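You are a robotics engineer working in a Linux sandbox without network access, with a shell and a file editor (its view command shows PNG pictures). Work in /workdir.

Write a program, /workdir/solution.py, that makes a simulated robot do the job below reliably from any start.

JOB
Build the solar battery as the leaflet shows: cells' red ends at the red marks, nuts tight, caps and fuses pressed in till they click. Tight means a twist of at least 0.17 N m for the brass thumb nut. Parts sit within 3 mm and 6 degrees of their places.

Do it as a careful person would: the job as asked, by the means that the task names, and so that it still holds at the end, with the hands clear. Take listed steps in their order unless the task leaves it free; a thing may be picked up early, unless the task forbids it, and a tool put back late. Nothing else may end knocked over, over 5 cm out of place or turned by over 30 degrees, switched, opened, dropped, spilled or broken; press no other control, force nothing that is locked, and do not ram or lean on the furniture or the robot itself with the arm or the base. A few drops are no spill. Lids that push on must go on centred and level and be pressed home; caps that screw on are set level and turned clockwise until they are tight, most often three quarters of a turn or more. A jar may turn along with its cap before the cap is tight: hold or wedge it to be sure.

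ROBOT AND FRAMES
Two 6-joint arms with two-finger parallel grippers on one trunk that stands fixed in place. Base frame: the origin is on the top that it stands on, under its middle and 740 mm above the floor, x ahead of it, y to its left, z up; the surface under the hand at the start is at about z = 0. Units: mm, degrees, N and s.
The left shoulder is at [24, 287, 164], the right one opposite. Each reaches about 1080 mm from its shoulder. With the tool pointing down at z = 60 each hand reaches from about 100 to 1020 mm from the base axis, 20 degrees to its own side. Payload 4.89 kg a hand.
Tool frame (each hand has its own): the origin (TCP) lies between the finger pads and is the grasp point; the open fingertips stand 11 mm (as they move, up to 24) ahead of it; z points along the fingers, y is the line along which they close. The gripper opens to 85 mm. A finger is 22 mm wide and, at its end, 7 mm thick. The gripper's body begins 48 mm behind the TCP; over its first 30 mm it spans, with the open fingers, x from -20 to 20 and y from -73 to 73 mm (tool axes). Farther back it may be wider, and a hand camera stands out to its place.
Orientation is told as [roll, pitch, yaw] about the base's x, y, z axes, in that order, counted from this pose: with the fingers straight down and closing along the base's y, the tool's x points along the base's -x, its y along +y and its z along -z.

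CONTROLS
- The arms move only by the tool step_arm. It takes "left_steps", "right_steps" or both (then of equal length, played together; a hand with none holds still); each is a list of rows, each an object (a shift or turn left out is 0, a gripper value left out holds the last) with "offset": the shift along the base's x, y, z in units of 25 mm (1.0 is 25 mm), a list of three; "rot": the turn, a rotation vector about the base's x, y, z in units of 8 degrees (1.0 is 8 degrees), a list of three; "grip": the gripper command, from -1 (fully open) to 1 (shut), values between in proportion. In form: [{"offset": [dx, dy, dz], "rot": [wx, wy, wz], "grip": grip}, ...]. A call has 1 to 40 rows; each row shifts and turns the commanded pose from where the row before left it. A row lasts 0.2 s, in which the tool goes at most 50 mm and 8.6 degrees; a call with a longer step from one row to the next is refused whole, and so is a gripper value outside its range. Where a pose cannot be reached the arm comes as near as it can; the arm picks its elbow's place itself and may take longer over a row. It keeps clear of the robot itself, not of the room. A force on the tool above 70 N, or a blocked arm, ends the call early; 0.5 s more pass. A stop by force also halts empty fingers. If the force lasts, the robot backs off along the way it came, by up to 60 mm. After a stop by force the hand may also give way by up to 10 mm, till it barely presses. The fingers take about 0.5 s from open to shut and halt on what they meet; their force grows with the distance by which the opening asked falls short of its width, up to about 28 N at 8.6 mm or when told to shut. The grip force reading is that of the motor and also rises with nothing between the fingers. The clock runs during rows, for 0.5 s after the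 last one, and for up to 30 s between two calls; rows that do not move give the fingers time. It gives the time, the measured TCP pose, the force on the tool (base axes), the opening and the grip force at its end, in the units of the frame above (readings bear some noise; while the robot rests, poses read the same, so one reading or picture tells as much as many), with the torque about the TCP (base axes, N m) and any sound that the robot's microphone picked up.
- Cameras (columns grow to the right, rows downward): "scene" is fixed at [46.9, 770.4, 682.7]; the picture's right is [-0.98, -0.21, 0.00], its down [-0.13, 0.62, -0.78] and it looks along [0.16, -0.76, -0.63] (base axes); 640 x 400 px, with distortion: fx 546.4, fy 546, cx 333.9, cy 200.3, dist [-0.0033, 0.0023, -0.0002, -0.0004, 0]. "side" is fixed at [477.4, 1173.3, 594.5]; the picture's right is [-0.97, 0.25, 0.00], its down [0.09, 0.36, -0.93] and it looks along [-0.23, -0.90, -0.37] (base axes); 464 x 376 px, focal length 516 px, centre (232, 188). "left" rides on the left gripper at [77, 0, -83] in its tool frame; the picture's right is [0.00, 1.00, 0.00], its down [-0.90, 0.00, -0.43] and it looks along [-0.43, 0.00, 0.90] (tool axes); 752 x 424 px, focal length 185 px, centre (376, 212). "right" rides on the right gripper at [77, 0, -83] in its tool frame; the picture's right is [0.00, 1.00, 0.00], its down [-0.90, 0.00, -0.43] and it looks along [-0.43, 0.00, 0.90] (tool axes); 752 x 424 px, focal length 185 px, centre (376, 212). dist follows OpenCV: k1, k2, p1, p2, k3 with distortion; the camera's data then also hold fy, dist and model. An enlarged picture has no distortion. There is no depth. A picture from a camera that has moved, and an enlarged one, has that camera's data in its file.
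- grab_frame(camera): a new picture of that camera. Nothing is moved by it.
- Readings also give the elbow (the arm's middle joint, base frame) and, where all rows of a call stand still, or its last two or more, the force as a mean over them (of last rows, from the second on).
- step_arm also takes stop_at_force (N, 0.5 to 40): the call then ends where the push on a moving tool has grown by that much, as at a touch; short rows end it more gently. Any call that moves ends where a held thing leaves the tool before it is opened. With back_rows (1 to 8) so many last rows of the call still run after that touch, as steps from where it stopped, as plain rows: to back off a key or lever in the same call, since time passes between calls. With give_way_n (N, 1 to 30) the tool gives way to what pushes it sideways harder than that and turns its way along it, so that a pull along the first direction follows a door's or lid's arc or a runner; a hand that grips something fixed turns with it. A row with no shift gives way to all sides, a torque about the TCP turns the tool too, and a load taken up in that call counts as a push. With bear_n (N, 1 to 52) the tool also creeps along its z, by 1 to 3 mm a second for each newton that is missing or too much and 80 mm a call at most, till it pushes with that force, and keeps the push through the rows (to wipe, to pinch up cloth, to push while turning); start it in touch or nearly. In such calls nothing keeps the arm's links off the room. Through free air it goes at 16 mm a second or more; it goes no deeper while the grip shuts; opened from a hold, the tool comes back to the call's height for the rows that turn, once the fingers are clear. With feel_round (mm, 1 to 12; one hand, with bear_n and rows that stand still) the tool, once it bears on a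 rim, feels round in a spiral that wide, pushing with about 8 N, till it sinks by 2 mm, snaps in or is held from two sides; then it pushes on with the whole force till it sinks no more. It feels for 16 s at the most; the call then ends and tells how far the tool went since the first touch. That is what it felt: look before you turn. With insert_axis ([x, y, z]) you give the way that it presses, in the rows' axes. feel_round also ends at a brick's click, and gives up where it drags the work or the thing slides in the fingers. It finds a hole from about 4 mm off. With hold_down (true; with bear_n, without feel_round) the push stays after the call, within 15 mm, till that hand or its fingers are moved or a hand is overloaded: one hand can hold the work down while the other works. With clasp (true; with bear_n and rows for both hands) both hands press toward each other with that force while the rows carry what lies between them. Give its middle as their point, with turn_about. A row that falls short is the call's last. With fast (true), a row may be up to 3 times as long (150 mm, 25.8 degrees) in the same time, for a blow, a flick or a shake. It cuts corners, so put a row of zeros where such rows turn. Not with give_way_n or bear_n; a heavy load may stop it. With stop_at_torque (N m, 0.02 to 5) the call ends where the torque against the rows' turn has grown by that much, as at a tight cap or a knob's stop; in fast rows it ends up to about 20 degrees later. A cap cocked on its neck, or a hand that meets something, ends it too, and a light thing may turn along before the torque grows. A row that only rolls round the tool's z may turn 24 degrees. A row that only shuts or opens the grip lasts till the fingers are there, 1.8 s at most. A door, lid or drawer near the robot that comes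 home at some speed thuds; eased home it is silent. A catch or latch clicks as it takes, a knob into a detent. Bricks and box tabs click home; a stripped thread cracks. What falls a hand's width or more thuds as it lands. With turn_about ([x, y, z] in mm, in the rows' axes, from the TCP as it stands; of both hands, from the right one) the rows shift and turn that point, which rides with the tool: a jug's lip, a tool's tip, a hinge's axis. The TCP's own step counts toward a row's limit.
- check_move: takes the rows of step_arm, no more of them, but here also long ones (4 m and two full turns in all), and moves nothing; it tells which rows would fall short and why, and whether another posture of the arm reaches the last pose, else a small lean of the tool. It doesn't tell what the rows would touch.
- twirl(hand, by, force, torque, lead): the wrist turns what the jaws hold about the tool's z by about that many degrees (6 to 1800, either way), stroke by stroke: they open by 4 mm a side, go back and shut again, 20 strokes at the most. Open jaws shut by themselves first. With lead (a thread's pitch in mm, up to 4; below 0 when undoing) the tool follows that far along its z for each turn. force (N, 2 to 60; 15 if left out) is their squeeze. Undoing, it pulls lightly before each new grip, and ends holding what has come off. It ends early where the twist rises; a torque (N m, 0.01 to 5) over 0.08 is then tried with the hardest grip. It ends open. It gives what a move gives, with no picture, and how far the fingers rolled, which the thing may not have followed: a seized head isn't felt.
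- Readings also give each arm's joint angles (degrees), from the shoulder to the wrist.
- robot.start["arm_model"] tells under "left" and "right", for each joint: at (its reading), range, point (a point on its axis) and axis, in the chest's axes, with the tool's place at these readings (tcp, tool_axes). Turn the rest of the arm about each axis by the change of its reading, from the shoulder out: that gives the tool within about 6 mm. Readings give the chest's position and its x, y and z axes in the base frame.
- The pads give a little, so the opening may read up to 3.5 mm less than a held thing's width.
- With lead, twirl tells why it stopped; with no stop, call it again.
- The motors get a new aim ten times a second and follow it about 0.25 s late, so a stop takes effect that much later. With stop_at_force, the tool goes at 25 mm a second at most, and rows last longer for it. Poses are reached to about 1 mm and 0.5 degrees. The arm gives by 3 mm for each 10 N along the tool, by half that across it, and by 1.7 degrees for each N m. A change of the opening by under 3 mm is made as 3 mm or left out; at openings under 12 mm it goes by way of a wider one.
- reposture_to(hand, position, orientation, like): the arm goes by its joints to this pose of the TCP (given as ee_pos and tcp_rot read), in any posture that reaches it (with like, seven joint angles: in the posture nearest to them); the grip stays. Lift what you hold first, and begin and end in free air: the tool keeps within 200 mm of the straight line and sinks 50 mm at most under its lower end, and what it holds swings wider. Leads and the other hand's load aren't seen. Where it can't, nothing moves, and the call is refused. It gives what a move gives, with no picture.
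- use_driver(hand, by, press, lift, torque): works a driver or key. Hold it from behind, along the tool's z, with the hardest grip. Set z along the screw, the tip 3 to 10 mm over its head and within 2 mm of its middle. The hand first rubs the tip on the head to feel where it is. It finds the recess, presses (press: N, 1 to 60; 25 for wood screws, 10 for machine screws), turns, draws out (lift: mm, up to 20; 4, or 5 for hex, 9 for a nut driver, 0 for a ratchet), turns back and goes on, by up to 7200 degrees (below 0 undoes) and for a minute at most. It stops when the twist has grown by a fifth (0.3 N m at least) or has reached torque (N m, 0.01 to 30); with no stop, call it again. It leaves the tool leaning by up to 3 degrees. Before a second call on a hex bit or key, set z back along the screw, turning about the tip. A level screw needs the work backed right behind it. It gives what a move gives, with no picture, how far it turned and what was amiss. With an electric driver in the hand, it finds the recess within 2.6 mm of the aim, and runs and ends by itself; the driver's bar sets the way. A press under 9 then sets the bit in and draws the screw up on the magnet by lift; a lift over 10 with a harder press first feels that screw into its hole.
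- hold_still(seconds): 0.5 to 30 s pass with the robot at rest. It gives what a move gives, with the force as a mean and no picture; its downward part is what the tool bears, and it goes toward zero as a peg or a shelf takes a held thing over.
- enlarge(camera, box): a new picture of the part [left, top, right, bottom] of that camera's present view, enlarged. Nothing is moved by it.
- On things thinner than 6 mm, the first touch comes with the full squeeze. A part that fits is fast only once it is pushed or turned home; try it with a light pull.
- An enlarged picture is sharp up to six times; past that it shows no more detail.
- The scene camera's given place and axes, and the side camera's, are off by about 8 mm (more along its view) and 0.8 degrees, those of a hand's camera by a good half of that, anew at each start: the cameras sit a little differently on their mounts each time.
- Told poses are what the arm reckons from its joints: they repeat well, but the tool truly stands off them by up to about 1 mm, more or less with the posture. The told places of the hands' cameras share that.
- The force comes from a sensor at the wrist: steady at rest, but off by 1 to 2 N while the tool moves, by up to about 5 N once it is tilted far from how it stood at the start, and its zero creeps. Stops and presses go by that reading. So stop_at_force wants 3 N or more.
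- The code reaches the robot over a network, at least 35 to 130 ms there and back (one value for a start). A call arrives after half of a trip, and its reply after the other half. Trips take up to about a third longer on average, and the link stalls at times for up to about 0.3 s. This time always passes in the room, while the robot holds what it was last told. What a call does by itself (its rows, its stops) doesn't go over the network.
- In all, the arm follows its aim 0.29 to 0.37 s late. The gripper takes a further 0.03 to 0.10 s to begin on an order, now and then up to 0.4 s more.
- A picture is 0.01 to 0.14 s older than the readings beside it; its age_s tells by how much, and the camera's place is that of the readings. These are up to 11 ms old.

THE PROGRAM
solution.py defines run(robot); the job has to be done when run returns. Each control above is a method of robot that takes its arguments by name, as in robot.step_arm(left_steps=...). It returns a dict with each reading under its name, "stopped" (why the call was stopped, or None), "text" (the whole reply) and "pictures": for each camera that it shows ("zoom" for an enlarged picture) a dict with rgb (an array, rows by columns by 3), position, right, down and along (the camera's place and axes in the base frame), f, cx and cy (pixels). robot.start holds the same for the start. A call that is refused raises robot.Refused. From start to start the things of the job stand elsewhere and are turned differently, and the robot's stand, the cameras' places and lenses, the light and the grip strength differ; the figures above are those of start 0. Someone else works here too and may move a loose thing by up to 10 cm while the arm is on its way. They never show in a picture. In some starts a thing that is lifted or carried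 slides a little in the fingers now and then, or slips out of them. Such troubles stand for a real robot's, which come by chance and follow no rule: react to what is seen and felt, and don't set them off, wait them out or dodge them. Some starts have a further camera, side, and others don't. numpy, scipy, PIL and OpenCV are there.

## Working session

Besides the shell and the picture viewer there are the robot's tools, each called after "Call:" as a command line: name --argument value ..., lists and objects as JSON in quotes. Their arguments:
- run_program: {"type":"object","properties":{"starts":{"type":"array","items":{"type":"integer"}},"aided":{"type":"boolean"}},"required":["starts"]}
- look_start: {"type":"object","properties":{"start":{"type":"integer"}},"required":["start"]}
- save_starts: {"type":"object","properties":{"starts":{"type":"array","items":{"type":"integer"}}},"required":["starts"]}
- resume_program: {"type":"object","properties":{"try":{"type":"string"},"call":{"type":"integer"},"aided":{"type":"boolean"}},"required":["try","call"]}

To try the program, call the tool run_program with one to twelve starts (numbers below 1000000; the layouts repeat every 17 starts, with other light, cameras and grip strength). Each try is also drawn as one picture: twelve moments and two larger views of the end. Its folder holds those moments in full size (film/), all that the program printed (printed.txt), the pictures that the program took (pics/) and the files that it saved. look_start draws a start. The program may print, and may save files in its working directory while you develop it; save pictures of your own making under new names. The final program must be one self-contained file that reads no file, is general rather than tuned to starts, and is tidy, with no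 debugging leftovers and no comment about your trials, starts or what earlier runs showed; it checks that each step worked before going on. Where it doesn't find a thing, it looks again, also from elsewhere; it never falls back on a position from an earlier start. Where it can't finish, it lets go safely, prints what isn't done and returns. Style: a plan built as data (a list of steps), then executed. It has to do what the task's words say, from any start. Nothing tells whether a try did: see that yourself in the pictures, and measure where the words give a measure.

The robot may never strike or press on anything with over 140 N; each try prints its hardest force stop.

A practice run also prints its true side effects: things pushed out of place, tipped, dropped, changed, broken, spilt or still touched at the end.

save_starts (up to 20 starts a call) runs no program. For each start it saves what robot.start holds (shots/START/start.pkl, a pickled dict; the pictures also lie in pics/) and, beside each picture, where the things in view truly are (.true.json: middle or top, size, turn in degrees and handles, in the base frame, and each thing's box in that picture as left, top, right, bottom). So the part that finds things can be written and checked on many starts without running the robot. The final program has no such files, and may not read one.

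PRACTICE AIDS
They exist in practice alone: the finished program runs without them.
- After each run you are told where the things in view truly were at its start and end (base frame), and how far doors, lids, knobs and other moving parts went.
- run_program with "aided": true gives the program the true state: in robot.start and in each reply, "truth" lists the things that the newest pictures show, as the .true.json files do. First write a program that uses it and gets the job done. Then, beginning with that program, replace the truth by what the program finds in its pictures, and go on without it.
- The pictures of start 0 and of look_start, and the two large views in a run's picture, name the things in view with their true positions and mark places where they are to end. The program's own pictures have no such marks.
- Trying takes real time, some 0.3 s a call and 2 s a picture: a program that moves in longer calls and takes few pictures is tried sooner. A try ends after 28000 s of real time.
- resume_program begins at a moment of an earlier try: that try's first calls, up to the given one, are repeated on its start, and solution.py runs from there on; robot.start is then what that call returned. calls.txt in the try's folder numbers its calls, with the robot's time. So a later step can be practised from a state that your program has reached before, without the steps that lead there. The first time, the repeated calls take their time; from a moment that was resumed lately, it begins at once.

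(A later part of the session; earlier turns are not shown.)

Call:
run_program --starts '[160,161,162,163,164,165,166,167,168,169,170,171]'

```text
start 160: the program ran to its end; ended at 5303 s after 2248 calls; force stops 0; side effects: none; picture: runs/028_start160/film.png
truly, at the start (base frame, mm): battery base middle [394.0, 256.0, 51.0], turned -91.0 degrees; blue battery cell middle [432.0, 616.0, 52.0], turned -86.0 degrees; blue battery cell middle [450.0, 545.0, 52.0], turned -90.0 degrees; blue battery cell middle [450.0, 465.0, 52.0], turned -90.0 degrees; red busbar middle [325.0, 515.0, 11.0], turned 0.0 degrees; orange busbar middle [325.0, 635.0, 11.0], turned 0.0 degrees; orange busbar middle [276.0, 335.0, 5.0], turned -143.0 degrees; black busbar middle [325.0, 575.0, 11.0], turned 0.0 degrees; white clamp bar middle [365.0, -15.0, 11.0], turned 0.0 degrees; clear terminal guard middle [365.0, -125.0, 41.0], turned 0.0 degrees; brass thumb nut middle [67.0, 605.0, 9.0], turned -108.0 degrees; brass thumb nut middle [159.0, 621.0, 9.0], turned 60.0 degrees; brass thumb nut middle [261.0, 530.0, 15.0], turned -64.0 degrees; brass thumb nut middle [190.0, 415.0, 11.0], turned 122.0 degrees; brass thumb nut middle [240.0, 40.0, 15.0], turned 90.0 degrees; brass thumb nut middle [292.0, 40.0, 15.0], turned 90.0 degrees
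truly, at the end (base frame, mm): battery base middle [393.0, 256.0, 51.0], turned -91.0 degrees; blue battery cell middle [393.0, 256.0, 55.0], turned 89.0 degrees; blue battery cell middle [393.0, 308.0, 55.0], turned -90.0 degrees; blue battery cell middle [393.0, 204.0, 55.0], turned -92.0 degrees; red busbar middle [360.0, 334.0, 93.0], turned 89.0 degrees; orange busbar middle [360.0, 231.0, 93.0], turned 89.0 degrees; orange busbar middle [425.0, 281.0, 93.0], turned 90.0 degrees; black busbar middle [425.0, 177.0, 93.0], turned 89.0 degrees; white clamp bar middle [393.0, 257.0, 89.0], turned -91.0 degrees; clear terminal guard middle [527.0, 234.0, 43.0], turned -90.0 degrees; brass thumb nut middle [426.0, 255.0, 100.0], turned 17.0 degrees; brass thumb nut middle [360.0, 257.0, 100.0], turned 5.0 degrees; brass thumb nut middle [426.0, 308.0, 100.0], turned -101.0 degrees; brass thumb nut middle [360.0, 205.0, 100.0], turned 33.0 degrees; brass thumb nut middle [426.0, 203.0, 100.0], turned 50.0 degrees; brass thumb nut middle [360.0, 308.0, 100.0], turned -174.0 degrees
first cell: what was held has slipped out
middle cell: what was held has slipped out
middle cell: what was held has slipped out
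last cell: the cell has been moved
last cell: what was held has slipped out
last cell: what was held has slipped out
last cell: what was held has slipped out
red busbar: the red busbar has been moved
red busbar: the red busbar has been moved, and maybe its tray
red busbar: what was held has slipped out
red busbar: what was held has slipped out
red busbar: what was held has slipped out
first orange busbar: what was held has slipped out
first orange busbar: what was held has slipped out
second orange busbar: what was held has slipped out
second orange busbar: what was held has slipped out
black busbar: what was held has slipped out
nut 2: what was held has slipped out
nut 2: what was held has slipped out
nut 3: what was held has slipped out
nut 3: what was held has slipped out
nut 5: the right hand can't get there
nut 5: what was held has slipped out
nut 5: what was held has slipped out
nut 6: the left hand can't get there
nut 6: what was held has slipped out
nut 6: what was held has slipped out
black cap: what was held has slipped out
yellow fuse: what was held has slipped out
yellow fuse: what was held has slipped out
guard: what was held has slipped out
guard: the guard is not where it was
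guard: the guard is not where it was
guard: the guard is not where it was
guard: the guard is not where it was
guard: the guard is not where it was
guard: the guard is not where it was
guard: the guard is not where it was
guard: the guard is not where it was
guard: the guard is not where it was
guard: the guard is not where it was
guard: the guard is not where it was
guard: the guard is not where it was
guard: the guard is not where it was
[c2246] FAILED guard
The battery is built.
[c2248] real 8866 cpu 833 MB 257 robot 5303.10

start 161: the program ran to its end; ended at 939 s after 489 calls; force stops 0; side effects: none; picture: runs/028_start161/film.png
truly, at the start (base frame, mm): battery base middle [343.0, -84.0, 51.0], turned 171.0 degrees; blue battery cell middle [426.0, 407.0, 46.0], turned 98.0 degrees; blue battery cell middle [450.0, 245.0, 52.0], turned -90.0 degrees; blue battery cell middle [423.0, 143.0, 52.0], turned 95.0 degrees; red busbar middle [314.0, 216.0, 11.0], turned -125.0 degrees; orange busbar middle [325.0, 335.0, 11.0], turned 0.0 degrees; orange busbar middle [325.0, 155.0, 11.0], turned 0.0 degrees; black busbar middle [325.0, 275.0, 11.0], turned 0.0 degrees; white clamp bar middle [403.0, -320.0, 11.0], turned -174.0 degrees; clear terminal guard middle [365.0, -425.0, 41.0], turned 0.0 degrees; brass thumb nut middle [113.0, 301.0, 9.0], turned 80.0 degrees; brass thumb nut middle [240.0, 275.0, 15.0], turned 90.0 degrees; brass thumb nut middle [240.0, 215.0, 15.0], turned 90.0 degrees; brass thumb nut middle [194.0, 130.0, 9.0], turned 144.0 degrees; brass thumb nut middle [240.0, -260.0, 15.0], turned 90.0 degrees; brass thumb nut middle [292.0, -260.0, 15.0], turned 90.0 degrees
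truly, at the end (base frame, mm): battery base middle [343.0, -84.0, 51.0], turned 171.0 degrees; blue battery cell middle [401.0, 559.0, 17.0], turned 124.0 degrees; blue battery cell middle [343.0, -84.0, 55.0], turned -8.0 degrees; blue battery cell middle [394.0, -92.0, 55.0], turned 171.0 degrees; red busbar middle [314.0, 216.0, 11.0], turned -125.0 degrees; orange busbar middle [325.0, 335.0, 11.0], turned 0.0 degrees; orange busbar middle [325.0, 155.0, 11.0], turned 0.0 degrees; black busbar middle [325.0, 275.0, 11.0], turned 0.0 degrees; white clamp bar middle [403.0, -320.0, 11.0], turned -174.0 degrees; clear terminal guard middle [365.0, -425.0, 41.0], turned 0.0 degrees; brass thumb nut middle [113.0, 301.0, 9.0], turned 80.0 degrees; brass thumb nut middle [240.0, 275.0, 15.0], turned 90.0 degrees; brass thumb nut middle [240.0, 215.0, 15.0], turned 90.0 degrees; brass thumb nut middle [194.0, 130.0, 9.0], turned 144.0 degrees; brass thumb nut middle [240.0, -260.0, 15.0], turned 90.0 degrees; brass thumb nut middle [292.0, -260.0, 15.0], turned 90.0 degrees
first cell: what was held has slipped out
first cell: what was held has slipped out
last cell: what was held has slipped out
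last cell: what was held has slipped out
last cell: what was held has slipped out
[c486] FAILED last cell
Not done: last cell, clamp bar, red busbar, first orange busbar, second orange busbar, black busbar, nut 1, nut 2, nut 3, nut 4, nut 5, nut 6, red cap, black cap, green fuse, yellow fuse, guard
[c489] real 1163 cpu 125 MB 176 robot 938.50

start 162: the program ran to its end; ended at 4150 s after 1595 calls; force stops 0; side effects: none; picture: runs/028_start162/film.png
truly, at the start (base frame, mm): battery base middle [362.0, -49.0, 51.0], turned 177.0 degrees; blue battery cell middle [416.0, 324.0, 52.0], turned 4.0 degrees; blue battery cell middle [450.0, 245.0, 52.0], turned -90.0 degrees; blue battery cell middle [450.0, 165.0, 52.0], turned -90.0 degrees; red busbar middle [334.0, 130.0, 11.0], turned 1.0 degrees; orange busbar middle [325.0, 335.0, 11.0], turned 0.0 degrees; orange busbar middle [278.0, 68.0, 5.0], turned -172.0 degrees; black busbar middle [325.0, 275.0, 11.0], turned 0.0 degrees; white clamp bar middle [365.0, -315.0, 11.0], turned 0.0 degrees; clear terminal guard middle [365.0, -425.0, 41.0], turned 0.0 degrees; brass thumb nut middle [147.0, 280.0, 9.0], turned -47.0 degrees; brass thumb nut middle [202.0, 273.0, 10.0], turned -140.0 degrees; brass thumb nut middle [224.0, 209.0, 15.0], turned -147.0 degrees; brass thumb nut middle [129.0, 213.0, 9.0], turned -142.0 degrees; brass thumb nut middle [125.0, -221.0, 9.0], turned 104.0 degrees; brass thumb nut middle [242.0, -222.0, 10.0], turned -169.0 degrees
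truly, at the end (base frame, mm): battery base middle [362.0, -51.0, 51.0], turned 176.0 degrees; blue battery cell middle [309.0, -48.0, 55.0], turned 176.0 degrees; blue battery cell middle [362.0, -51.0, 55.0], turned -4.0 degrees; blue battery cell middle [414.0, -54.0, 55.0], turned 177.0 degrees; red busbar middle [441.0, -22.0, 93.0], turned -3.0 degrees; orange busbar middle [338.0, -16.0, 93.0], turned 176.0 degrees; orange busbar middle [385.0, -85.0, 93.0], turned 177.0 degrees; black busbar middle [282.0, -79.0, 93.0], turned -3.0 degrees; white clamp bar middle [361.0, -51.0, 89.0], turned -4.0 degrees; clear terminal guard middle [265.0, 179.0, 41.0], turned 0.0 degrees; brass thumb nut middle [307.0, -81.0, 100.0], turned -25.0 degrees; brass thumb nut middle [311.0, -15.0, 100.0], turned -121.0 degrees; brass thumb nut middle [415.0, -21.0, 100.0], turned -170.0 degrees; brass thumb nut middle [364.0, -18.0, 100.0], turned 57.0 degrees; brass thumb nut middle [412.0, -87.0, 100.0], turned -6.0 degrees; brass thumb nut middle [359.0, -84.0, 100.0], turned 126.0 degrees
first cell: what was held has slipped out
second orange busbar: what was held has slipped out
black busbar: what was held has slipped out
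black busbar: what was held has slipped out
nut 1: what was held has slipped out
nut 3: what was held has slipped out
nut 4: what was held has slipped out
nut 4: what was held has slipped out
nut 6: what was held has slipped out
nut 6: the thumb nut has been moved
nut 6: what was held has slipped out
black cap: the jaws didn't get hold of the black cap
black cap: the black cap is not where it was
black cap: the black cap is not where it was
black cap: what was held has slipped out
black cap: what was held has slipped out
yellow fuse: what was held has slipped out
yellow fuse: the right hand can't get there
yellow fuse: the left hand can't get there
yellow fuse: the right hand can't get there
yellow fuse: what was held has slipped out
guard: what was held has slipped out
guard: the right hand is caught
guard: the right hand is caught
guard: the right hand is caught
guard: the right hand is caught
guard: the right hand is caught
guard: the right hand is caught
guard: the right hand is caught
guard: the right hand is caught
guard: the right hand is caught
guard: the right hand is caught
guard: the right hand is caught
guard: the right hand is caught
guard: the right hand is caught
[c1594] FAILED guard
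The battery is built.
[c1595] real 6876 cpu 501 MB 257 robot 4150.00

start 163: the program ran to its end; ended at 5644 s after 2250 calls; force stops 0; side effects: none; picture: runs/028_start163/film.png
truly, at the start (base frame, mm): battery base middle [367.0, -46.0, 51.0], turned -86.0 degrees; blue battery cell middle [450.0, 325.0, 52.0], turned -90.0 degrees; blue battery cell middle [450.0, 245.0, 52.0], turned -90.0 degrees; blue battery cell middle [438.0, 160.0, 52.0], turned -78.0 degrees; red busbar middle [484.0, 61.0, 5.0], turned 76.0 degrees; orange busbar middle [325.0, 335.0, 11.0], turned 0.0 degrees; orange busbar middle [325.0, 155.0, 11.0], turned 0.0 degrees; black busbar middle [325.0, 275.0, 11.0], turned 0.0 degrees; white clamp bar middle [365.0, -315.0, 11.0], turned 0.0 degrees; clear terminal guard middle [365.0, -425.0, 41.0], turned 0.0 degrees; brass thumb nut middle [202.0, 354.0, 10.0], turned 22.0 degrees; brass thumb nut middle [253.0, 294.0, 15.0], turned 63.0 degrees; brass thumb nut middle [143.0, 199.0, 9.0], turned -14.0 degrees; brass thumb nut middle [144.0, 108.0, 9.0], turned -126.0 degrees; brass thumb nut middle [240.0, -260.0, 15.0], turned 90.0 degrees; brass thumb nut middle [292.0, -260.0, 15.0], turned 90.0 degrees
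truly, at the end (base frame, mm): battery base middle [367.0, -46.0, 51.0], turned -86.0 degrees; blue battery cell middle [371.0, -98.0, 55.0], turned -86.0 degrees; blue battery cell middle [367.0, -46.0, 55.0], turned 94.0 degrees; blue battery cell middle [364.0, 5.0, 55.0], turned -86.0 degrees; red busbar middle [328.0, 30.0, 93.0], turned -86.0 degrees; orange busbar middle [336.0, -74.0, 93.0], turned 95.0 degrees; orange busbar middle [398.0, -18.0, 93.0], turned -85.0 degrees; black busbar middle [406.0, -121.0, 93.0], turned -87.0 degrees; white clamp bar middle [439.0, -46.0, 9.0], turned 95.0 degrees; clear terminal guard middle [310.0, -253.0, 76.0], turned 87.0 degrees; brass thumb nut middle [404.0, -95.0, 100.0], turned 161.0 degrees; brass thumb nut middle [338.0, -100.0, 100.0], turned -129.0 degrees; brass thumb nut middle [400.0, -44.0, 100.0], turned -108.0 degrees; brass thumb nut middle [334.0, -49.0, 100.0], turned -97.0 degrees; brass thumb nut middle [397.0, 8.0, 100.0], turned -124.0 degrees; brass thumb nut middle [331.0, 3.0, 100.0], turned 34.0 degrees
clamp bar can't be reached
clamp bar: the clamp bar can't be reached
[c611] FAILED clamp bar
red busbar: what was held has slipped out
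first orange busbar: what was held has slipped out
second orange busbar: what was held has slipped out
second orange busbar: what was held has slipped out
black busbar: what was held has slipped out
nut 1: what was held has slipped out
nut 1: what was held has slipped out
nut 4: what was held has slipped out
nut 4: what was held has slipped out
nut 5: what was held has slipped out
nut 6: the jaws are shut, and hold nothing
nut 6: what was held has slipped out
nut 6: what was held has slipped out
nut 6: the jaws didn't get hold of the thumb nut
red cap: what was held has slipped out
red cap: what was held has slipped out
black cap: the black cap is not where it was
black cap: the black cap can't be reached
black cap: the black cap can't be reached
black cap: the black cap can't be reached
black cap: the black cap can't be reached
black cap: the black cap can't be reached
black cap: the black cap can't be reached
black cap: the black cap can't be reached
black cap: the black cap can't be reached
black cap: the black cap can't be reached
black cap: the black cap can't be reached
black cap: the black cap can't be reached
black cap: the black cap can't be reached
black cap: the black cap can't be reached
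[c1796] FAILED black cap
green fuse: the green fuse can't be reached
green fuse: the green fuse can't be reached
green fuse: the green fuse can't be reached
green fuse: the green fuse can't be reached
green fuse: the green fuse can't be reached
green fuse: the green fuse can't be reached
green fuse: the green fuse can't be reached
green fuse: the green fuse can't be reached
green fuse: the green fuse can't be reached
green fuse: the green fuse can't be reached
green fuse: the green fuse can't be reached
green fuse: the green fuse can't be reached
green fuse: the green fuse can't be reached
green fuse: the green fuse can't be reached
[c1880] FAILED green fuse
yellow fuse: what was held has slipped out
yellow fuse: what was held has slipped out
guard: what was held has slipped out
guard: the guard can't be reached
guard: the guard can't be reached
guard: the guard can't be reached
guard: the guard is not where it was
guard: the guard has been moved, and maybe its tray
guard: the left hand can't get there
guard: the left hand can't get there
[c2246] FAILED guard
The battery is built.
[c2250] real 8934 cpu 1043 MB 260 robot 5643.90

start 164: the program ran to its end; ended at 9363 s after 3961 calls; force stops 0; side effects: none; picture: runs/028_start164/film.png
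truly, at the start (base frame, mm): battery base middle [390.0, -60.0, 51.0], turned -90.0 degrees; blue battery cell middle [450.0, 325.0, 52.0], turned -90.0 degrees; blue battery cell middle [450.0, 245.0, 52.0], turned -90.0 degrees; blue battery cell middle [450.0, 165.0, 52.0], turned -90.0 degrees; red busbar middle [282.0, -4.0, 5.0], turned 78.0 degrees; orange busbar middle [325.0, 335.0, 11.0], turned 0.0 degrees; orange busbar middle [325.0, 155.0, 11.0], turned 0.0 degrees; black busbar middle [325.0, 275.0, 11.0], turned 0.0 degrees; white clamp bar middle [365.0, -315.0, 11.0], turned 0.0 degrees; clear terminal guard middle [365.0, -425.0, 41.0], turned 0.0 degrees; brass thumb nut middle [188.0, 383.0, 11.0], turned -105.0 degrees; brass thumb nut middle [245.0, 301.0, 15.0], turned 88.0 degrees; brass thumb nut middle [237.0, 249.0, 15.0], turned 174.0 degrees; brass thumb nut middle [152.0, 90.0, 9.0], turned 42.0 degrees; brass thumb nut middle [240.0, -260.0, 15.0], turned 90.0 degrees; brass thumb nut middle [292.0, -260.0, 15.0], turned 90.0 degrees
truly, at the end (base frame, mm): battery base middle [390.0, -60.0, 51.0], turned -90.0 degrees; blue battery cell middle [390.0, -111.0, 55.0], turned -90.0 degrees; blue battery cell middle [390.0, -60.0, 55.0], turned 91.0 degrees; blue battery cell middle [390.0, -8.0, 55.0], turned -90.0 degrees; red busbar middle [357.0, 17.0, 93.0], turned 91.0 degrees; orange busbar middle [325.0, 335.0, 11.0], turned 0.0 degrees; orange busbar middle [358.0, -86.0, 93.0], turned -90.0 degrees; black busbar middle [120.0, 0.0, 5.0], turned -66.0 degrees; white clamp bar middle [407.0, -171.0, 93.0], turned 96.0 degrees; clear terminal guard middle [244.0, -28.0, 35.0], turned 90.0 degrees; brass thumb nut middle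 [382.0, -85.0, 90.0], turned 153.0 degrees; brass thumb nut middle [423.0, -59.0, 99.0], turned -22.0 degrees; brass thumb nut middle [357.0, -111.0, 99.0], turned -159.0 degrees; brass thumb nut middle [357.0, -60.0, 99.0], turned -79.0 degrees; brass thumb nut middle [423.0, -8.0, 99.0], turned 101.0 degrees; brass thumb nut middle [357.0, -8.0, 100.0], turned 109.0 degrees
ed out
last cell: what was held has slipped out
last cell: what was held has slipped out
clamp bar: what was held has slipped out
clamp bar: the clamp bar can't be reached
clamp bar: the clamp bar has been moved
clamp bar: the clamp bar has been moved
clamp bar: the clamp bar can't be reached
clamp bar: the clamp bar can't be reached
clamp bar: the clamp bar can't be reached
clamp bar: the clamp bar can't be reached
[c571] FAILED clamp bar
red busbar: what was held has slipped out
first orange busbar: what was held has slipped out
first orange busbar: what was held has slipped out
[c952] FAILED first orange busbar
black busbar: what was held has slipped out
black busbar: what was held has slipped out
[c1279] FAILED black busbar
nut 3: what was held has slipped out
nut 4: what was held has slipped out
nut 4: what was held has slipped out
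nut 6: the left hand can't get there
nut 6: what was held has slipped out
nut 6: what was held has slipped out
nut 6: the thumb nut is not where it was
nut 6: the thumb nut is not where it was
nut 6: the thumb nut is not where it was
nut 6: the thumb nut is not where it was
nut 6: the thumb nut is not where it was
nut 6: the thumb nut is not where it was
nut 6: the thumb nut is not where it was
nut 6: the thumb nut is not where it was
nut 6: the thumb nut is not where it was
nut 6: the thumb nut is not where it was
[c2210] FAILED nut 6
black cap: the black cap is not where it was
black cap: what was held has slipped out
black cap: the black cap is not where it was
black cap: the black cap has been moved
black cap: the black cap is not where it was
black cap: the jaws didn't get hold of the black cap
black cap: the jaws didn't get hold of the black cap
black cap: what was held has slipped out
black cap: the base has been moved
black cap: the base has been moved
black cap: the base has been moved
black cap: the base has been moved
[c2665] FAILED black cap
yellow fuse: what was held has slipped out
guard: what was held has slipped out
guard: what was held has slipped out
guard: the guard doesn't go in
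guard: the guard doesn't go in
guard: the guard doesn't go in
guard: the guard doesn't go in
guard: the guard doesn't go in
guard: the guard doesn't go in
guard: the guard doesn't go in
guard: the guard doesn't go in
guard: the guard doesn't go in
guard: the guard doesn't go in
guard: the guard doesn't go in
guard: the guard doesn't go in
[c3952] FAILED guard
The battery is built.
[c3961] real 14256 cpu 1488 MB 261 robot 9363.40

start 165: the program ran to its end; ended at 6026 s after 2530 calls; force stops 0; side effects: none; picture: runs/028_start165/film.png
truly, at the start (base frame, mm): battery base middle [390.0, -60.0, 51.0], turned -90.0 degrees; blue battery cell middle [450.0, 325.0, 52.0], turned -90.0 degrees; blue battery cell middle [450.0, 245.0, 52.0], turned -90.0 degrees; blue battery cell middle [426.0, 165.0, 52.0], turned -146.0 degrees; red busbar middle [355.0, 203.0, 11.0], turned 96.0 degrees; orange busbar middle [325.0, 335.0, 11.0], turned 0.0 degrees; orange busbar middle [286.0, 30.0, 5.0], turned 69.0 degrees; black busbar middle [325.0, 275.0, 11.0], turned 0.0 degrees; white clamp bar middle [365.0, -315.0, 11.0], turned 0.0 degrees; clear terminal guard middle [365.0, -425.0, 41.0], turned 0.0 degrees; brass thumb nut middle [160.0, 325.0, 9.0], turned 151.0 degrees; brass thumb nut middle [237.0, 293.0, 15.0], turned -158.0 degrees; brass thumb nut middle [162.0, 243.0, 9.0], turned -19.0 degrees; brass thumb nut middle [164.0, 175.0, 9.0], turned 39.0 degrees; brass thumb nut middle [240.0, -260.0, 15.0], turned 90.0 degrees; brass thumb nut middle [292.0, -260.0, 15.0], turned 90.0 degrees
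truly, at the end (base frame, mm): battery base middle [444.0, -38.0, 51.0], turned -89.0 degrees; blue battery cell middle [445.0, -89.0, 55.0], turned -90.0 degrees; blue battery cell middle [444.0, -37.0, 55.0], turned 91.0 degrees; blue battery cell middle [443.0, 14.0, 55.0], turned -89.0 degrees; red busbar middle [409.0, 39.0, 93.0], turned 91.0 degrees; orange busbar middle [412.0, -63.0, 93.0], turned -88.0 degrees; orange busbar middle [476.0, -11.0, 93.0], turned 90.0 degrees; black busbar middle [478.0, -115.0, 93.0], turned -89.0 degrees; white clamp bar middle [444.0, -38.0, 89.0], turned 91.0 degrees; clear terminal guard middle [444.0, -37.0, 107.0], turned 91.0 degrees; brass thumb nut middle [411.0, -38.0, 99.0], turned 8.0 degrees; brass thumb nut middle [412.0, -90.0, 100.0], turned 75.0 degrees; brass thumb nut middle [476.0, 14.0, 100.0], turned 46.0 degrees; brass thumb nut middle [410.0, 13.0, 100.0], turned -70.0 degrees; brass thumb nut middle [477.0, -36.0, 99.0], turned -37.0 degrees; brass thumb nut middle [478.0, -89.0, 100.0], turned -123.0 degrees
first cell: the base has been moved
first orange busbar: what was held has slipped out
first orange busbar: what was held has slipped out
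second orange busbar: what was held has slipped out
second orange busbar: what was held has slipped out
second orange busbar: what was held has slipped out
nut 1: what was held has slipped out
nut 1: what was held has slipped out
nut 2: what was held has slipped out
nut 2: what was held has slipped out
nut 2: the thumb nut is not where it was
nut 2: the thumb nut is not where it was
nut 3: what was held has slipped out
nut 3: what was held has slipped out
nut 3: the thumb nut is not where it was
nut 4: what was held has slipped out
nut 4: what was held has slipped out
nut 4: the thumb nut is not where it was
nut 5: what was held has slipped out
nut 5: what was held has slipped out
black cap: the black cap can't be reached
black cap: the black cap can't be reached
black cap: what was held has slipped out
black cap: the black cap is not where it was
black cap: what was held has slipped out
black cap: the black cap doesn't go in
black cap: the black cap doesn't go in
black cap: the black cap doesn't go in
black cap: the black cap doesn't go in
black cap: the black cap doesn't go in
black cap: the black cap doesn't go in
[c2157] FAILED black cap
green fuse: what was held has slipped out
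guard: what was held has slipped out
guard: the base is not to be seen
guard: the base has been moved
guard: what was held has slipped out
The battery is built.
[c2530] real 10106 cpu 872 MB 259 robot 6025.60

start 166: the program ran to its end; ended at 5844 s after 2440 calls; force stops 0; side effects: none; picture: runs/028_start166/film.png
truly, at the start (base frame, mm): battery base middle [311.0, -83.0, 51.0], turned -9.0 degrees; blue battery cell middle [450.0, 325.0, 52.0], turned -90.0 degrees; blue battery cell middle [450.0, 245.0, 52.0], turned -90.0 degrees; blue battery cell middle [450.0, 165.0, 52.0], turned -90.0 degrees; red busbar middle [326.0, 145.0, 11.0], turned 20.0 degrees; orange busbar middle [325.0, 335.0, 11.0], turned 0.0 degrees; orange busbar middle [277.0, 58.0, 5.0], turned 105.0 degrees; black busbar middle [325.0, 275.0, 11.0], turned 0.0 degrees; white clamp bar middle [365.0, -315.0, 11.0], turned 0.0 degrees; clear terminal guard middle [365.0, -425.0, 41.0], turned 0.0 degrees; brass thumb nut middle [252.0, 368.0, 15.0], turned 119.0 degrees; brass thumb nut middle [125.0, 291.0, 9.0], turned -161.0 degrees; brass thumb nut middle [262.0, 194.0, 15.0], turned 111.0 degrees; brass thumb nut middle [101.0, -166.0, 9.0], turned 164.0 degrees; brass thumb nut middle [306.0, -268.0, 15.0], turned 19.0 degrees; red post cap middle [344.0, -260.0, 16.0], turned 90.0 degrees
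truly, at the end (base frame, mm): battery base middle [313.0, -56.0, 51.0], turned -20.0 degrees; blue battery cell middle [313.0, -56.0, 55.0], turned 160.0 degrees; blue battery cell middle [264.0, -38.0, 55.0], turned -19.0 degrees; blue battery cell middle [361.0, -73.0, 55.0], turned -20.0 degrees; red busbar middle [229.0, -61.0, 93.0], turned -19.0 degrees; orange busbar middle [325.0, -95.0, 93.0], turned -20.0 degrees; orange busbar middle [300.0, -16.0, 93.0], turned 161.0 degrees; black busbar middle [397.0, -51.0, 93.0], turned -19.0 degrees; white clamp bar middle [313.0, -57.0, 89.0], turned -20.0 degrees; clear terminal guard middle [409.0, 171.0, 41.0], turned 8.0 degrees; brass thumb nut middle [324.0, -25.0, 99.0], turned -94.0 degrees; brass thumb nut middle [373.0, -42.0, 100.0], turned -133.0 degrees; brass thumb nut middle [302.0, -87.0, 99.0], turned 168.0 degrees; brass thumb nut middle [275.0, -7.0, 99.0], turned -13.0 degrees; brass thumb nut middle [253.0, -69.0, 100.0], turned 89.0 degrees; brass thumb nut middle [350.0, -104.0, 100.0], turned -15.0 degrees
first cell: what was held has slipped out
first cell: what was held has slipped out
middle cell: what was held has slipped out
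middle cell: what was held has slipped out
last cell: what was held has slipped out
last cell: what was held has slipped out
red busbar: what was held has slipped out
red busbar: what was held has slipped out
first orange busbar: what was held has slipped out
first orange busbar: what was held has slipped out
nut 1: what was held has slipped out
nut 4: what was held has slipped out
nut 4: what was held has slipped out
nut 5: what was held has slipped out
nut 5: the thumb nut has been moved
nut 5: the thumb nut is not where it was
nut 5: what was held has slipped out
red cap: what was held has slipped out
black cap: the black cap is not where it was
black cap: the black cap is not where it was
black cap: the black cap is not where it was
black cap: what was held has slipped out
black cap: the black cap has been moved
black cap: the black cap has been moved
black cap: the black cap is not where it was
black cap: the black cap is not where it was
black cap: what was held has slipped out
black cap: the base has been moved
green fuse: what was held has slipped out
green fuse: what was held has slipped out
guard: what was held has slipped out
guard: the guard is not where it was
guard: the guard is not where it was
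guard: the guard is not where it was
guard: the guard is not where it was
guard: the guard is not where it was
guard: the guard is not where it was
guard: the guard is not where it was
guard: the guard is not where it was
guard: the guard is not where it was
guard: the guard is not where it was
guard: the guard is not where it was
guard: the guard is not where it was
guard: the guard is not where it was
[c2438] FAILED guard
The battery is built.
[c2440] real 9400 cpu 1127 MB 259 robot 5844.40

start 167: the program ran to its end; ended at 4401 s after 1620 calls; force stops 0; side effects: none; picture: runs/028_start167/film.png
truly, at the start (base frame, mm): battery base middle [390.0, 90.0, 51.0], turned -90.0 degrees; blue battery cell middle [450.0, 475.0, 52.0], turned -90.0 degrees; blue battery cell middle [450.0, 395.0, 52.0], turned -90.0 degrees; blue battery cell middle [450.0, 315.0, 52.0], turned -90.0 degrees; red busbar middle [347.0, 317.0, 11.0], turned -165.0 degrees; orange busbar middle [325.0, 485.0, 11.0], turned 0.0 degrees; orange busbar middle [285.0, 115.0, 5.0], turned -76.0 degrees; black busbar middle [325.0, 425.0, 11.0], turned 0.0 degrees; white clamp bar middle [367.0, -150.0, 11.0], turned 0.0 degrees; clear terminal guard middle [366.0, -260.0, 41.0], turned 0.0 degrees; brass thumb nut middle [261.0, 446.0, 15.0], turned -48.0 degrees; brass thumb nut middle [168.0, 415.0, 9.0], turned -87.0 degrees; brass thumb nut middle [223.0, 360.0, 15.0], turned -13.0 degrees; brass thumb nut middle [144.0, 266.0, 9.0], turned -85.0 degrees; brass thumb nut middle [242.0, -94.0, 15.0], turned 90.0 degrees; brass thumb nut middle [294.0, -95.0, 15.0], turned 90.0 degrees
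truly, at the end (base frame, mm): battery base middle [390.0, 90.0, 51.0], turned -90.0 degrees; blue battery cell middle [390.0, 38.0, 55.0], turned -90.0 degrees; blue battery cell middle [390.0, 90.0, 55.0], turned 90.0 degrees; blue battery cell middle [390.0, 142.0, 55.0], turned -91.0 degrees; red busbar middle [356.0, 169.0, 93.0], turned 89.0 degrees; orange busbar middle [276.0, 108.0, 5.0], turned 23.0 degrees; orange busbar middle [422.0, 116.0, 93.0], turned -90.0 degrees; black busbar middle [424.0, 12.0, 93.0], turned -90.0 degrees; white clamp bar middle [389.0, 91.0, 89.0], turned -90.0 degrees; clear terminal guard middle [390.0, 90.0, 107.0], turned 90.0 degrees; brass thumb nut middle [423.0, 142.0, 100.0], turned -54.0 degrees; brass thumb nut middle [423.0, 90.0, 99.0], turned 158.0 degrees; brass thumb nut middle [423.0, 38.0, 100.0], turned -24.0 degrees; brass thumb nut middle [357.0, 91.0, 99.0], turned 25.0 degrees; brass thumb nut middle [357.0, 142.0, 100.0], turned 143.0 degrees; brass thumb nut middle [357.0, 38.0, 99.0], turned -156.0 degrees
middle cell: what was held has slipped out
last cell: what was held has slipped out
red busbar: what was held has slipped out
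second orange busbar: what was held has slipped out
second orange busbar: the orange busbar can't be reached
second orange busbar: the orange busbar can't be reached
second orange busbar: the orange busbar can't be reached
second orange busbar: the orange busbar can't be reached
second orange busbar: the orange busbar can't be reached
second orange busbar: the orange busbar can't be reached
second orange busbar: the orange busbar can't be reached
second orange busbar: the orange busbar can't be reached
second orange busbar: the orange busbar can't be reached
second orange busbar: the orange busbar can't be reached
second orange busbar: the orange busbar can't be reached
second orange busbar: the orange busbar can't be reached
second orange busbar: the orange busbar can't be reached
[c478] FAILED second orange busbar
black busbar: the black busbar is not where it was
black busbar: what was held has slipped out
nut 1: what was held has slipped out
nut 2: what was held has slipped out
nut 2: what was held has slipped out
nut 3: what was held has slipped out
nut 3: what was held has slipped out
nut 3: what was held has slipped out
nut 4: what was held has slipped out
nut 4: what was held has slipped out
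nut 6: what was held has slipped out
red cap: what was held has slipped out
yellow fuse: what was held has slipped out
yellow fuse: what was held has slipped out
guard: what was held has slipped out
guard: what was held has slipped out
The battery is built.
[c1620] real 7267 cpu 610 MB 257 robot 4400.80

start 168: the program ran to its end; ended at 5874 s after 2327 calls; force stops 0; side effects: none; picture: runs/028_start168/film.png
truly, at the start (base frame, mm): battery base middle [433.0, -54.0, 51.0], turned 100.0 degrees; blue battery cell middle [450.0, 325.0, 52.0], turned -90.0 degrees; blue battery cell middle [450.0, 245.0, 52.0], turned -90.0 degrees; blue battery cell middle [450.0, 165.0, 52.0], turned -90.0 degrees; red busbar middle [299.0, 184.0, 11.0], turned 147.0 degrees; orange busbar middle [325.0, 335.0, 11.0], turned 0.0 degrees; orange busbar middle [277.0, 13.0, 5.0], turned 109.0 degrees; black busbar middle [325.0, 275.0, 11.0], turned 0.0 degrees; white clamp bar middle [365.0, -315.0, 11.0], turned 0.0 degrees; clear terminal guard middle [365.0, -425.0, 41.0], turned 0.0 degrees; brass thumb nut middle [74.0, 305.0, 9.0], turned -60.0 degrees; brass thumb nut middle [200.0, 280.0, 10.0], turned 1.0 degrees; brass thumb nut middle [148.0, 127.0, 9.0], turned -90.0 degrees; brass thumb nut middle [224.0, 87.0, 9.0], turned -22.0 degrees; brass thumb nut middle [240.0, -260.0, 15.0], turned 90.0 degrees; brass thumb nut middle [291.0, -243.0, 15.0], turned -179.0 degrees
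truly, at the end (base frame, mm): battery base middle [433.0, -54.0, 51.0], turned 100.0 degrees; blue battery cell middle [424.0, -3.0, 55.0], turned 100.0 degrees; blue battery cell middle [433.0, -54.0, 55.0], turned -80.0 degrees; blue battery cell middle [442.0, -105.0, 55.0], turned 100.0 degrees; red busbar middle [478.0, -125.0, 93.0], turned -80.0 degrees; orange busbar middle [405.0, -85.0, 93.0], turned -81.0 degrees; orange busbar middle [462.0, -23.0, 93.0], turned 100.0 degrees; black busbar middle [238.0, -61.0, 5.0], turned -76.0 degrees; white clamp bar middle [433.0, -55.0, 89.0], turned -80.0 degrees; clear terminal guard middle [433.0, -54.0, 107.0], turned -80.0 degrees; brass thumb nut middle [391.0, -8.0, 99.0], turned 79.0 degrees; brass thumb nut middle [465.0, -49.0, 100.0], turned -167.0 degrees; brass thumb nut middle [400.0, -60.0, 99.0], turned 19.0 degrees; brass thumb nut middle [409.0, -111.0, 100.0], turned -136.0 degrees; brass thumb nut middle [456.0, 3.0, 99.0], turned -176.0 degrees; brass thumb nut middle [474.0, -99.0, 100.0], turned -58.0 degrees
last cell: what was held has slipped out
last cell: what was held has slipped out
clamp bar: what was held has slipped out
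clamp bar: what was held has slipped out
red busbar: what was held has slipped out
red busbar: what was held has slipped out
first orange busbar: what was held has slipped out
first orange busbar: what was held has slipped out
second orange busbar: what was held has slipped out
black busbar: what was held has slipped out
black busbar: what was held has slipped out
black busbar: the black busbar is not where it was
black busbar: the black busbar is not where it was
black busbar: the black busbar is not where it was
black busbar: the black busbar is not where it was
black busbar: the black busbar is not where it was
black busbar: the black busbar is not where it was
black busbar: the black busbar is not where it was
black busbar: the black busbar is not where it was
black busbar: the black busbar is not where it was
black busbar: the black busbar is not where it was
black busbar: the black busbar is not where it was
black busbar: the black busbar is not where it was
[c1222] FAILED black busbar
nut 2: what was held has slipped out
nut 3: what was held has slipped out
nut 3: what was held has slipped out
nut 5: the jaws are shut, and hold nothing
nut 5: the thumb nut has been moved
nut 5: the thumb nut has been moved
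nut 5: what was held has slipped out
nut 5: what was held has slipped out
nut 6: what was held has slipped out
nut 6: what was held has slipped out
nut 6: what was held has slipped out
red cap: what was held has slipped out
red cap: what was held has slipped out
black cap: the black cap is not where it was
yellow fuse: what was held has slipped out
yellow fuse: what was held has slipped out
guard: what was held has slipped out
guard: what was held has slipped out
The battery is built.
[c2327] real 9535 cpu 1159 MB 259 robot 5873.90

start 169: the program ran to its end; ended at 5555 s after 2257 calls; force stops 0; side effects: none; picture: runs/028_start169/film.png
truly, at the start (base frame, mm): battery base middle [328.0, -50.0, 51.0], turned 92.0 degrees; blue battery cell middle [450.0, 325.0, 52.0], turned -90.0 degrees; blue battery cell middle [450.0, 245.0, 52.0], turned -90.0 degrees; blue battery cell middle [460.0, 170.0, 52.0], turned 64.0 degrees; red busbar middle [325.0, 215.0, 11.0], turned 0.0 degrees; orange busbar middle [325.0, 335.0, 11.0], turned 0.0 degrees; orange busbar middle [325.0, 155.0, 11.0], turned 0.0 degrees; black busbar middle [325.0, 275.0, 11.0], turned 0.0 degrees; white clamp bar middle [365.0, -315.0, 11.0], turned 0.0 degrees; clear terminal guard middle [365.0, -425.0, 41.0], turned 0.0 degrees; brass thumb nut middle [175.0, 353.0, 9.0], turned 108.0 degrees; brass thumb nut middle [170.0, 274.0, 9.0], turned 59.0 degrees; brass thumb nut middle [240.0, 215.0, 15.0], turned 90.0 degrees; brass thumb nut middle [183.0, 131.0, 9.0], turned -14.0 degrees; brass thumb nut middle [243.0, -219.0, 10.0], turned -143.0 degrees; brass thumb nut middle [292.0, -260.0, 15.0], turned 90.0 degrees
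truly, at the end (base frame, mm): battery base middle [328.0, -50.0, 51.0], turned 92.0 degrees; blue battery cell middle [325.0, 2.0, 55.0], turned 92.0 degrees; blue battery cell middle [330.0, -102.0, 55.0], turned 92.0 degrees; blue battery cell middle [328.0, -50.0, 55.0], turned -88.0 degrees; red busbar middle [364.0, -127.0, 93.0], turned -87.0 degrees; orange busbar middle [359.0, -24.0, 93.0], turned 92.0 degrees; orange busbar middle [297.0, -78.0, 93.0], turned -88.0 degrees; black busbar middle [292.0, 27.0, 93.0], turned 90.0 degrees; white clamp bar middle [328.0, -50.0, 89.0], turned 92.0 degrees; clear terminal guard middle [102.0, -68.0, 35.0], turned 79.0 degrees; brass thumb nut middle [295.0, -52.0, 99.0], turned -89.0 degrees; brass thumb nut middle [358.0, 3.0, 99.0], turned -35.0 degrees; brass thumb nut middle [292.0, 1.0, 100.0], turned 130.0 degrees; brass thumb nut middle [297.0, -103.0, 100.0], turned -12.0 degrees; brass thumb nut middle [361.0, -49.0, 99.0], turned -29.0 degrees; brass thumb nut middle [363.0, -101.0, 100.0], turned 151.0 degrees
first cell: what was held has slipped out
middle cell: what was held has slipped out
middle cell: what was held has slipped out
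clamp bar: what was held has slipped out
second orange busbar: what was held has slipped out
second orange busbar: what was held has slipped out
black busbar: what was held has slipped out
black busbar: what was held has slipped out
nut 1: what was held has slipped out
nut 3: what was held has slipped out
nut 3: what was held has slipped out
nut 4: what was held has slipped out
nut 4: what was held has slipped out
nut 6: what was held has slipped out
black cap: what was held has slipped out
black cap: what was held has slipped out
black cap: the black cap has been moved
black cap: the black cap has been moved
black cap: the black cap has been moved
black cap: the black cap has been moved
black cap: the black cap has been moved
black cap: the black cap doesn't go in
black cap: what was held has slipped out
black cap: the black cap is not where it was
black cap: the black cap is not where it was
[c1516] FAILED black cap
yellow fuse: what was held has slipped out
yellow fuse: what was held has slipped out
guard: what was held has slipped out
guard: what was held has slipped out
guard: the guard is not where it was
guard: the guard is not where it was
guard: the base is not to be seen
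guard: the guard is not where it was
guard: the guard is not where it was
guard: the guard is not where it was
guard: the base is not to be seen
guard: the guard is not where it was
guard: the guard is not where it was
guard: the guard is not where it was
guard: the base is not to be seen
guard: the guard is not where it was
[c2255] FAILED guard
The battery is built.
[c2257] real 8809 cpu 806 MB 258 robot 5555.30

start 170: the program ran to its end; ended at 5846 s after 2294 calls; force stops 0; side effects: none; picture: runs/028_start170/film.png
truly, at the start (base frame, mm): battery base middle [342.0, -48.0, 51.0], turned -96.0 degrees; blue battery cell middle [435.0, 349.0, 52.0], turned 86.0 degrees; blue battery cell middle [450.0, 245.0, 52.0], turned -90.0 degrees; blue battery cell middle [450.0, 165.0, 52.0], turned -90.0 degrees; red busbar middle [325.0, 215.0, 11.0], turned 0.0 degrees; orange busbar middle [325.0, 335.0, 11.0], turned 0.0 degrees; orange busbar middle [337.0, 154.0, 11.0], turned 6.0 degrees; black busbar middle [325.0, 275.0, 11.0], turned 0.0 degrees; white clamp bar middle [365.0, -315.0, 11.0], turned 0.0 degrees; clear terminal guard middle [365.0, -425.0, 41.0], turned 0.0 degrees; brass thumb nut middle [260.0, 326.0, 15.0], turned -39.0 degrees; brass thumb nut middle [70.0, 267.0, 9.0], turned 64.0 degrees; brass thumb nut middle [111.0, 156.0, 9.0], turned -176.0 degrees; brass thumb nut middle [122.0, 37.0, 9.0], turned 62.0 degrees; brass thumb nut middle [152.0, -227.0, 9.0], turned -120.0 degrees; brass thumb nut middle [292.0, -260.0, 15.0], turned 90.0 degrees
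truly, at the end (base frame, mm): battery base middle [342.0, -48.0, 51.0], turned -96.0 degrees; blue battery cell middle [336.0, -99.0, 55.0], turned -97.0 degrees; blue battery cell middle [342.0, -48.0, 55.0], turned 84.0 degrees; blue battery cell middle [348.0, 4.0, 55.0], turned -97.0 degrees; red busbar middle [318.0, 33.0, 93.0], turned -96.0 degrees; orange busbar middle [325.0, 335.0, 11.0], turned 0.0 degrees; orange busbar middle [306.0, -70.0, 93.0], turned 84.0 degrees; black busbar middle [147.0, -83.0, 5.0], turned -128.0 degrees; white clamp bar middle [350.0, -49.0, 94.0], turned 81.0 degrees; clear terminal guard middle [342.0, -48.0, 107.0], turned 84.0 degrees; brass thumb nut middle [309.0, -45.0, 99.0], turned -48.0 degrees; brass thumb nut middle [375.0, -52.0, 99.0], turned 65.0 degrees; brass thumb nut middle [304.0, -95.0, 99.0], turned 121.0 degrees; brass thumb nut middle [369.0, -103.0, 99.0], turned -164.0 degrees; brass thumb nut middle [381.0, 0.0, 99.0], turned 134.0 degrees; brass thumb nut middle [315.0, 7.0, 99.0], turned 162.0 degrees
middle cell: what was held has slipped out
middle cell: what was held has slipped out
clamp bar: what was held has slipped out
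clamp bar: what was held has slipped out
clamp bar: the clamp bar can't be reached
clamp bar: the clamp bar can't be reached
clamp bar: the clamp bar can't be reached
clamp bar: the clamp bar can't be reached
clamp bar: the clamp bar can't be reached
clamp bar: the clamp bar can't be reached
clamp bar: the clamp bar can't be reached
clamp bar: the clamp bar can't be reached
clamp bar: the clamp bar can't be reached
clamp bar: the clamp bar can't be reached
clamp bar: the clamp bar can't be reached
clamp bar: the clamp bar can't be reached
[c396] FAILED clamp bar
first orange busbar: what was held has slipped out
first orange busbar: what was held has slipped out
[c718] FAILED first orange busbar
black busbar: what was held has slipped out
black busbar: what was held has slipped out
[c1039] FAILED black busbar
nut 3: what was held has slipped out
nut 3: what was held has slipped out
nut 4: what was held has slipped out
nut 4: what was held has slipped out
nut 5: what was held has slipped out
nut 6: what was held has slipped out
nut 6: what was held has slipped out
red cap: what was held has slipped out
green fuse: what was held has slipped out
green fuse: what was held has slipped out
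yellow fuse: what was held has slipped out
yellow fuse: what was held has slipped out
guard: what was held has slipped out
guard: what was held has slipped out
guard: the guard is not where it was
guard: the guard is not where it was
The battery is built.
[c2294] real 8874 cpu 822 MB 257 robot 5846.20

start 171: the program ran to its end; ended at 917 s after 426 calls; force stops 0; side effects: none; picture: runs/028_start171/film.png
truly, at the start (base frame, mm): battery base middle [373.0, 371.0, 51.0], turned 156.0 degrees; blue battery cell middle [450.0, 725.0, 52.0], turned -90.0 degrees; blue battery cell middle [450.0, 645.0, 52.0], turned -90.0 degrees; blue battery cell middle [454.0, 551.0, 52.0], turned -104.0 degrees; red busbar middle [325.0, 615.0, 11.0], turned 0.0 degrees; orange busbar middle [325.0, 735.0, 11.0], turned 0.0 degrees; orange busbar middle [306.0, 543.0, 11.0], turned 26.0 degrees; black busbar middle [325.0, 675.0, 11.0], turned 0.0 degrees; white clamp bar middle [365.0, 85.0, 11.0], turned 0.0 degrees; clear terminal guard middle [365.0, -25.0, 41.0], turned 0.0 degrees; brass thumb nut middle [64.0, 706.0, 9.0], turned 64.0 degrees; brass thumb nut middle [139.0, 698.0, 9.0], turned 36.0 degrees; brass thumb nut middle [255.0, 596.0, 15.0], turned -18.0 degrees; brass thumb nut middle [151.0, 550.0, 9.0], turned 17.0 degrees; brass thumb nut middle [154.0, 166.0, 9.0], turned -50.0 degrees; brass thumb nut middle [292.0, 140.0, 15.0], turned 90.0 degrees
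truly, at the end (base frame, mm): battery base middle [373.0, 370.0, 51.0], turned 155.0 degrees; blue battery cell middle [450.0, 725.0, 52.0], turned -90.0 degrees; blue battery cell middle [421.0, 348.0, 55.0], turned 155.0 degrees; blue battery cell middle [355.0, 363.0, 71.0], turned 155.0 degrees; red busbar middle [325.0, 615.0, 11.0], turned 0.0 degrees; orange busbar middle [325.0, 735.0, 11.0], turned 0.0 degrees; orange busbar middle [306.0, 543.0, 11.0], turned 26.0 degrees; black busbar middle [325.0, 675.0, 11.0], turned 0.0 degrees; white clamp bar middle [365.0, 85.0, 11.0], turned 0.0 degrees; clear terminal guard middle [365.0, -25.0, 41.0], turned 0.0 degrees; brass thumb nut middle [64.0, 706.0, 9.0], turned 64.0 degrees; brass thumb nut middle [139.0, 698.0, 9.0], turned 36.0 degrees; brass thumb nut middle [255.0, 596.0, 15.0], turned -18.0 degrees; brass thumb nut middle [151.0, 550.0, 9.0], turned 17.0 degrees; brass thumb nut middle [154.0, 166.0, 9.0], turned -50.0 degrees; brass thumb nut middle [292.0, 140.0, 15.0], turned 90.0 degrees
first cell: what was held has slipped out
first cell: what was held has slipped out
middle cell: what was held has slipped out
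[c423] FAILED middle cell
Not done: middle cell, last cell, clamp bar, red busbar, first orange busbar, second orange busbar, black busbar, nut 1, nut 2, nut 3, nut 4, nut 5, nut 6, red cap, black cap, green fuse, yellow fuse, guard
[c426] real 1360 cpu 299 MB 174 robot 917.30
```

```bash
cd /workdir/dev
cat st.sh; f(){ grep -v "step_\|twirl" ../runs/028_start$1/trace.txt | awk -v s="== $2" 'index($0,s){p=1} /FAILED/{if(p)exit} p' | cut -c1-${4:-150} | grep -v "^   [a-z]\|attempt done\|== " | ${3:-cat}; }; f 161 "last cell" "tail -n 32"; echo; f 171 "middle cell" "tail -n 14"
```

```text
#!/bin/sh
# st.sh RUN [from-pattern] : trace without calls/survey lists
grep -v '^\[[^]]*\]      ' /workdir/runs/$1/trace.txt | grep -v '^   \|attempt done True\|! attempt' | sed -n "/${2:-c0}/,\$p" | cut -c1-${3:-190}
[c284 v69]   choose left cost 3.95 staged lean 0.10 0.10 open 85 to [394.4,597.2,17.2] cpu0.3
[c290 v70]   picked cell(365.4,537.4,16.5 t91 y-69 q0.77) w 75.20
[c303 v72]   inspect cell(419.9,559.5,17.3 t90 y-124 q0.77) -> cell(420.3,558.8,17.4 t90 y-58 q0.72) cpu2.8
[c303 v72]   choose left cost 3.81 staged lean 0.07 0.07 open 85 to [299.3,559.6,17.2] cpu0.4
[c309 v73]   picked cell(420.3,558.6,16.9 t91 y-58 q0.76) w 74.80
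[c322 v75]   inspect cell(340.2,540.5,17.7 t90 y64 q0.76) -> cell(341.6,539.9,17.0 t90 y-39 q0.79) cpu2.0
[c322 v75]   choose left cost 3.93 staged lean 0.08 0.08 open 85 to [374.7,597.4,17.2] cpu0.3
[c328 v76]   picked cell(341.4,540.5,16.3 t91 y-45 q0.75) w 75.20
[c341 v78]   inspect cell(400.3,560.3,17.4 t90 y-59 q0.75) -> cell(400.6,559.0,16.8 t90 y-46 q0.76) cpu1.8
[c341 v78]   choose left cost 3.79 staged lean 0.10 0.10 open 85 to [299.5,560.,17.2] cpu0.3
[c347 v79]   picked cell(400.6,558.9,16.6 t91 y-68 q0.76) w 74.80
[c360 v81]   inspect cell(339.7,540.0,17.5 t90 y166 q0.76) -> cell(340.4,540.0,17.0 t90 y-16 q0.76) cpu2.6
[c360 v81]   choose left cost 3.93 staged lean 0.08 0.08 open 85 to [374.8,597.4,17.2] cpu0.3
[c366 v82]   picked cell(340.5,540.4,16.3 t91 y-42 q0.75) w 75.20
[c379 v84]   inspect cell(399.7,560.1,17.0 t90 y-28 q0.75) -> cell(400.3,558.9,16.8 t90 y-71 q0.75) cpu1.5
[c379 v84]   choose left cost 3.79 staged lean 0.08 0.08 open 85 to [299.4,559.8,17.2] cpu0.3
[c385 v85]   picked cell(400.5,559.1,16.6 t91 y-70 q0.74) w 74.80
[c398 v87]   inspect cell(339.5,540.6,17.3 t90 y-85 q0.74) -> cell(340.2,539.9,17.0 t90 y-28 q0.76) cpu1.9
[c398 v87]   choose left cost 3.93 staged lean 0.07 0.07 open 85 to [374.5,597.3,17.2] cpu0.3
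[c404 v88]   picked cell(340.6,539.8,16.7 t91 y-48 q0.76) w 74.80
[c417 v90]   inspect cell(400.3,559.6,17.3 t90 y-54 q0.76) -> cell(400.5,558.9,17.1 t90 y-57 q0.76) cpu2.4
[c417 v90]   choose left cost 3.79 staged lean 0.09 0.09 open 85 to [299.2,559.4,17.2] cpu0.3
[c423 v91]   picked cell(400.7,559.6,16.5 t91 y-64 q0.76) w 75.20
[c436 v93]   inspect cell(339.9,540.6,17.3 t90 y-52 q0.76) -> cell(340.1,539.9,17.1 t90 y-30 q0.78) cpu1.7
[c436 v93]   choose left cost 3.93 staged lean 0.08 0.08 open 85 to [374.6,597.3,17.2] cpu0.3
[c442 v94]   picked cell(340.1,540.4,16.5 t91 y-46 q0.78) w 75.20
[c455 v96]   inspect cell(400.5,560.3,17.2 t90 y-79 q0.78) -> cell(400.7,559.8,17.3 t90 y-65 q0.75) cpu1.6
[c455 v96]   choose left cost 3.79 staged lean 0.08 0.08 open 85 to [299.4,559.7,17.2] cpu0.3
[c461 v97]   picked cell(401.2,559.4,16.7 t91 y-63 q0.76) w 75.20
[c474 v99]   inspect cell(339.9,539.6,17.9 t90 y117 q0.76) -> cell(340.9,539.4,17.3 t90 y-36 q0.75) cpu2.1
[c474 v99]   choose left cost 3.94 staged lean 0.09 0.09 open 85 to [374.9,597.5,17.2] cpu0.4
[c480 v100]   picked cell(341.1,539.7,16.5 t91 y-40 q0.76) w 75.20

[c341 v80]   choose None
[c347 v80]   drag None cell(335.6,367.9,70.1 t68 y156 q0.79) cpu0.9
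[c360 v84]   inspect cell(335.6,367.9,70.1 t68 y156 q0.79) -> cell(355.2,362.9,70.5 t68 y156 q0.79) cpu17.5
[c360 v84]   choose None
[c366 v84]   drag None cell(335.9,368.1,70.5 t68 y156 q0.79) cpu0.9
[c379 v88]   inspect cell(335.9,368.1,70.5 t68 y156 q0.79) -> cell(355.3,363.4,70.8 t68 y156 q0.80) cpu18.6
[c379 v88]   choose None
[c385 v88]   drag None cell(336.0,368.6,70.8 t68 y156 q0.80) cpu0.9
[c398 v92]   inspect cell(336.0,368.6,70.8 t68 y156 q0.80) -> cell(355.3,363.4,70.5 t68 y156 q0.81) cpu17.5
[c398 v92]   choose None
[c404 v92]   drag None cell(336.0,368.6,70.5 t68 y156 q0.81) cpu0.9
[c417 v96]   inspect cell(336.0,368.6,70.5 t68 y156 q0.81) -> cell(355.5,363.1,70.4 t68 y156 q0.78) cpu18.0
[c417 v96]   choose None
[c423 v96]   drag None cell(336.2,368.3,70.4 t68 y156 q0.78) cpu0.9
```

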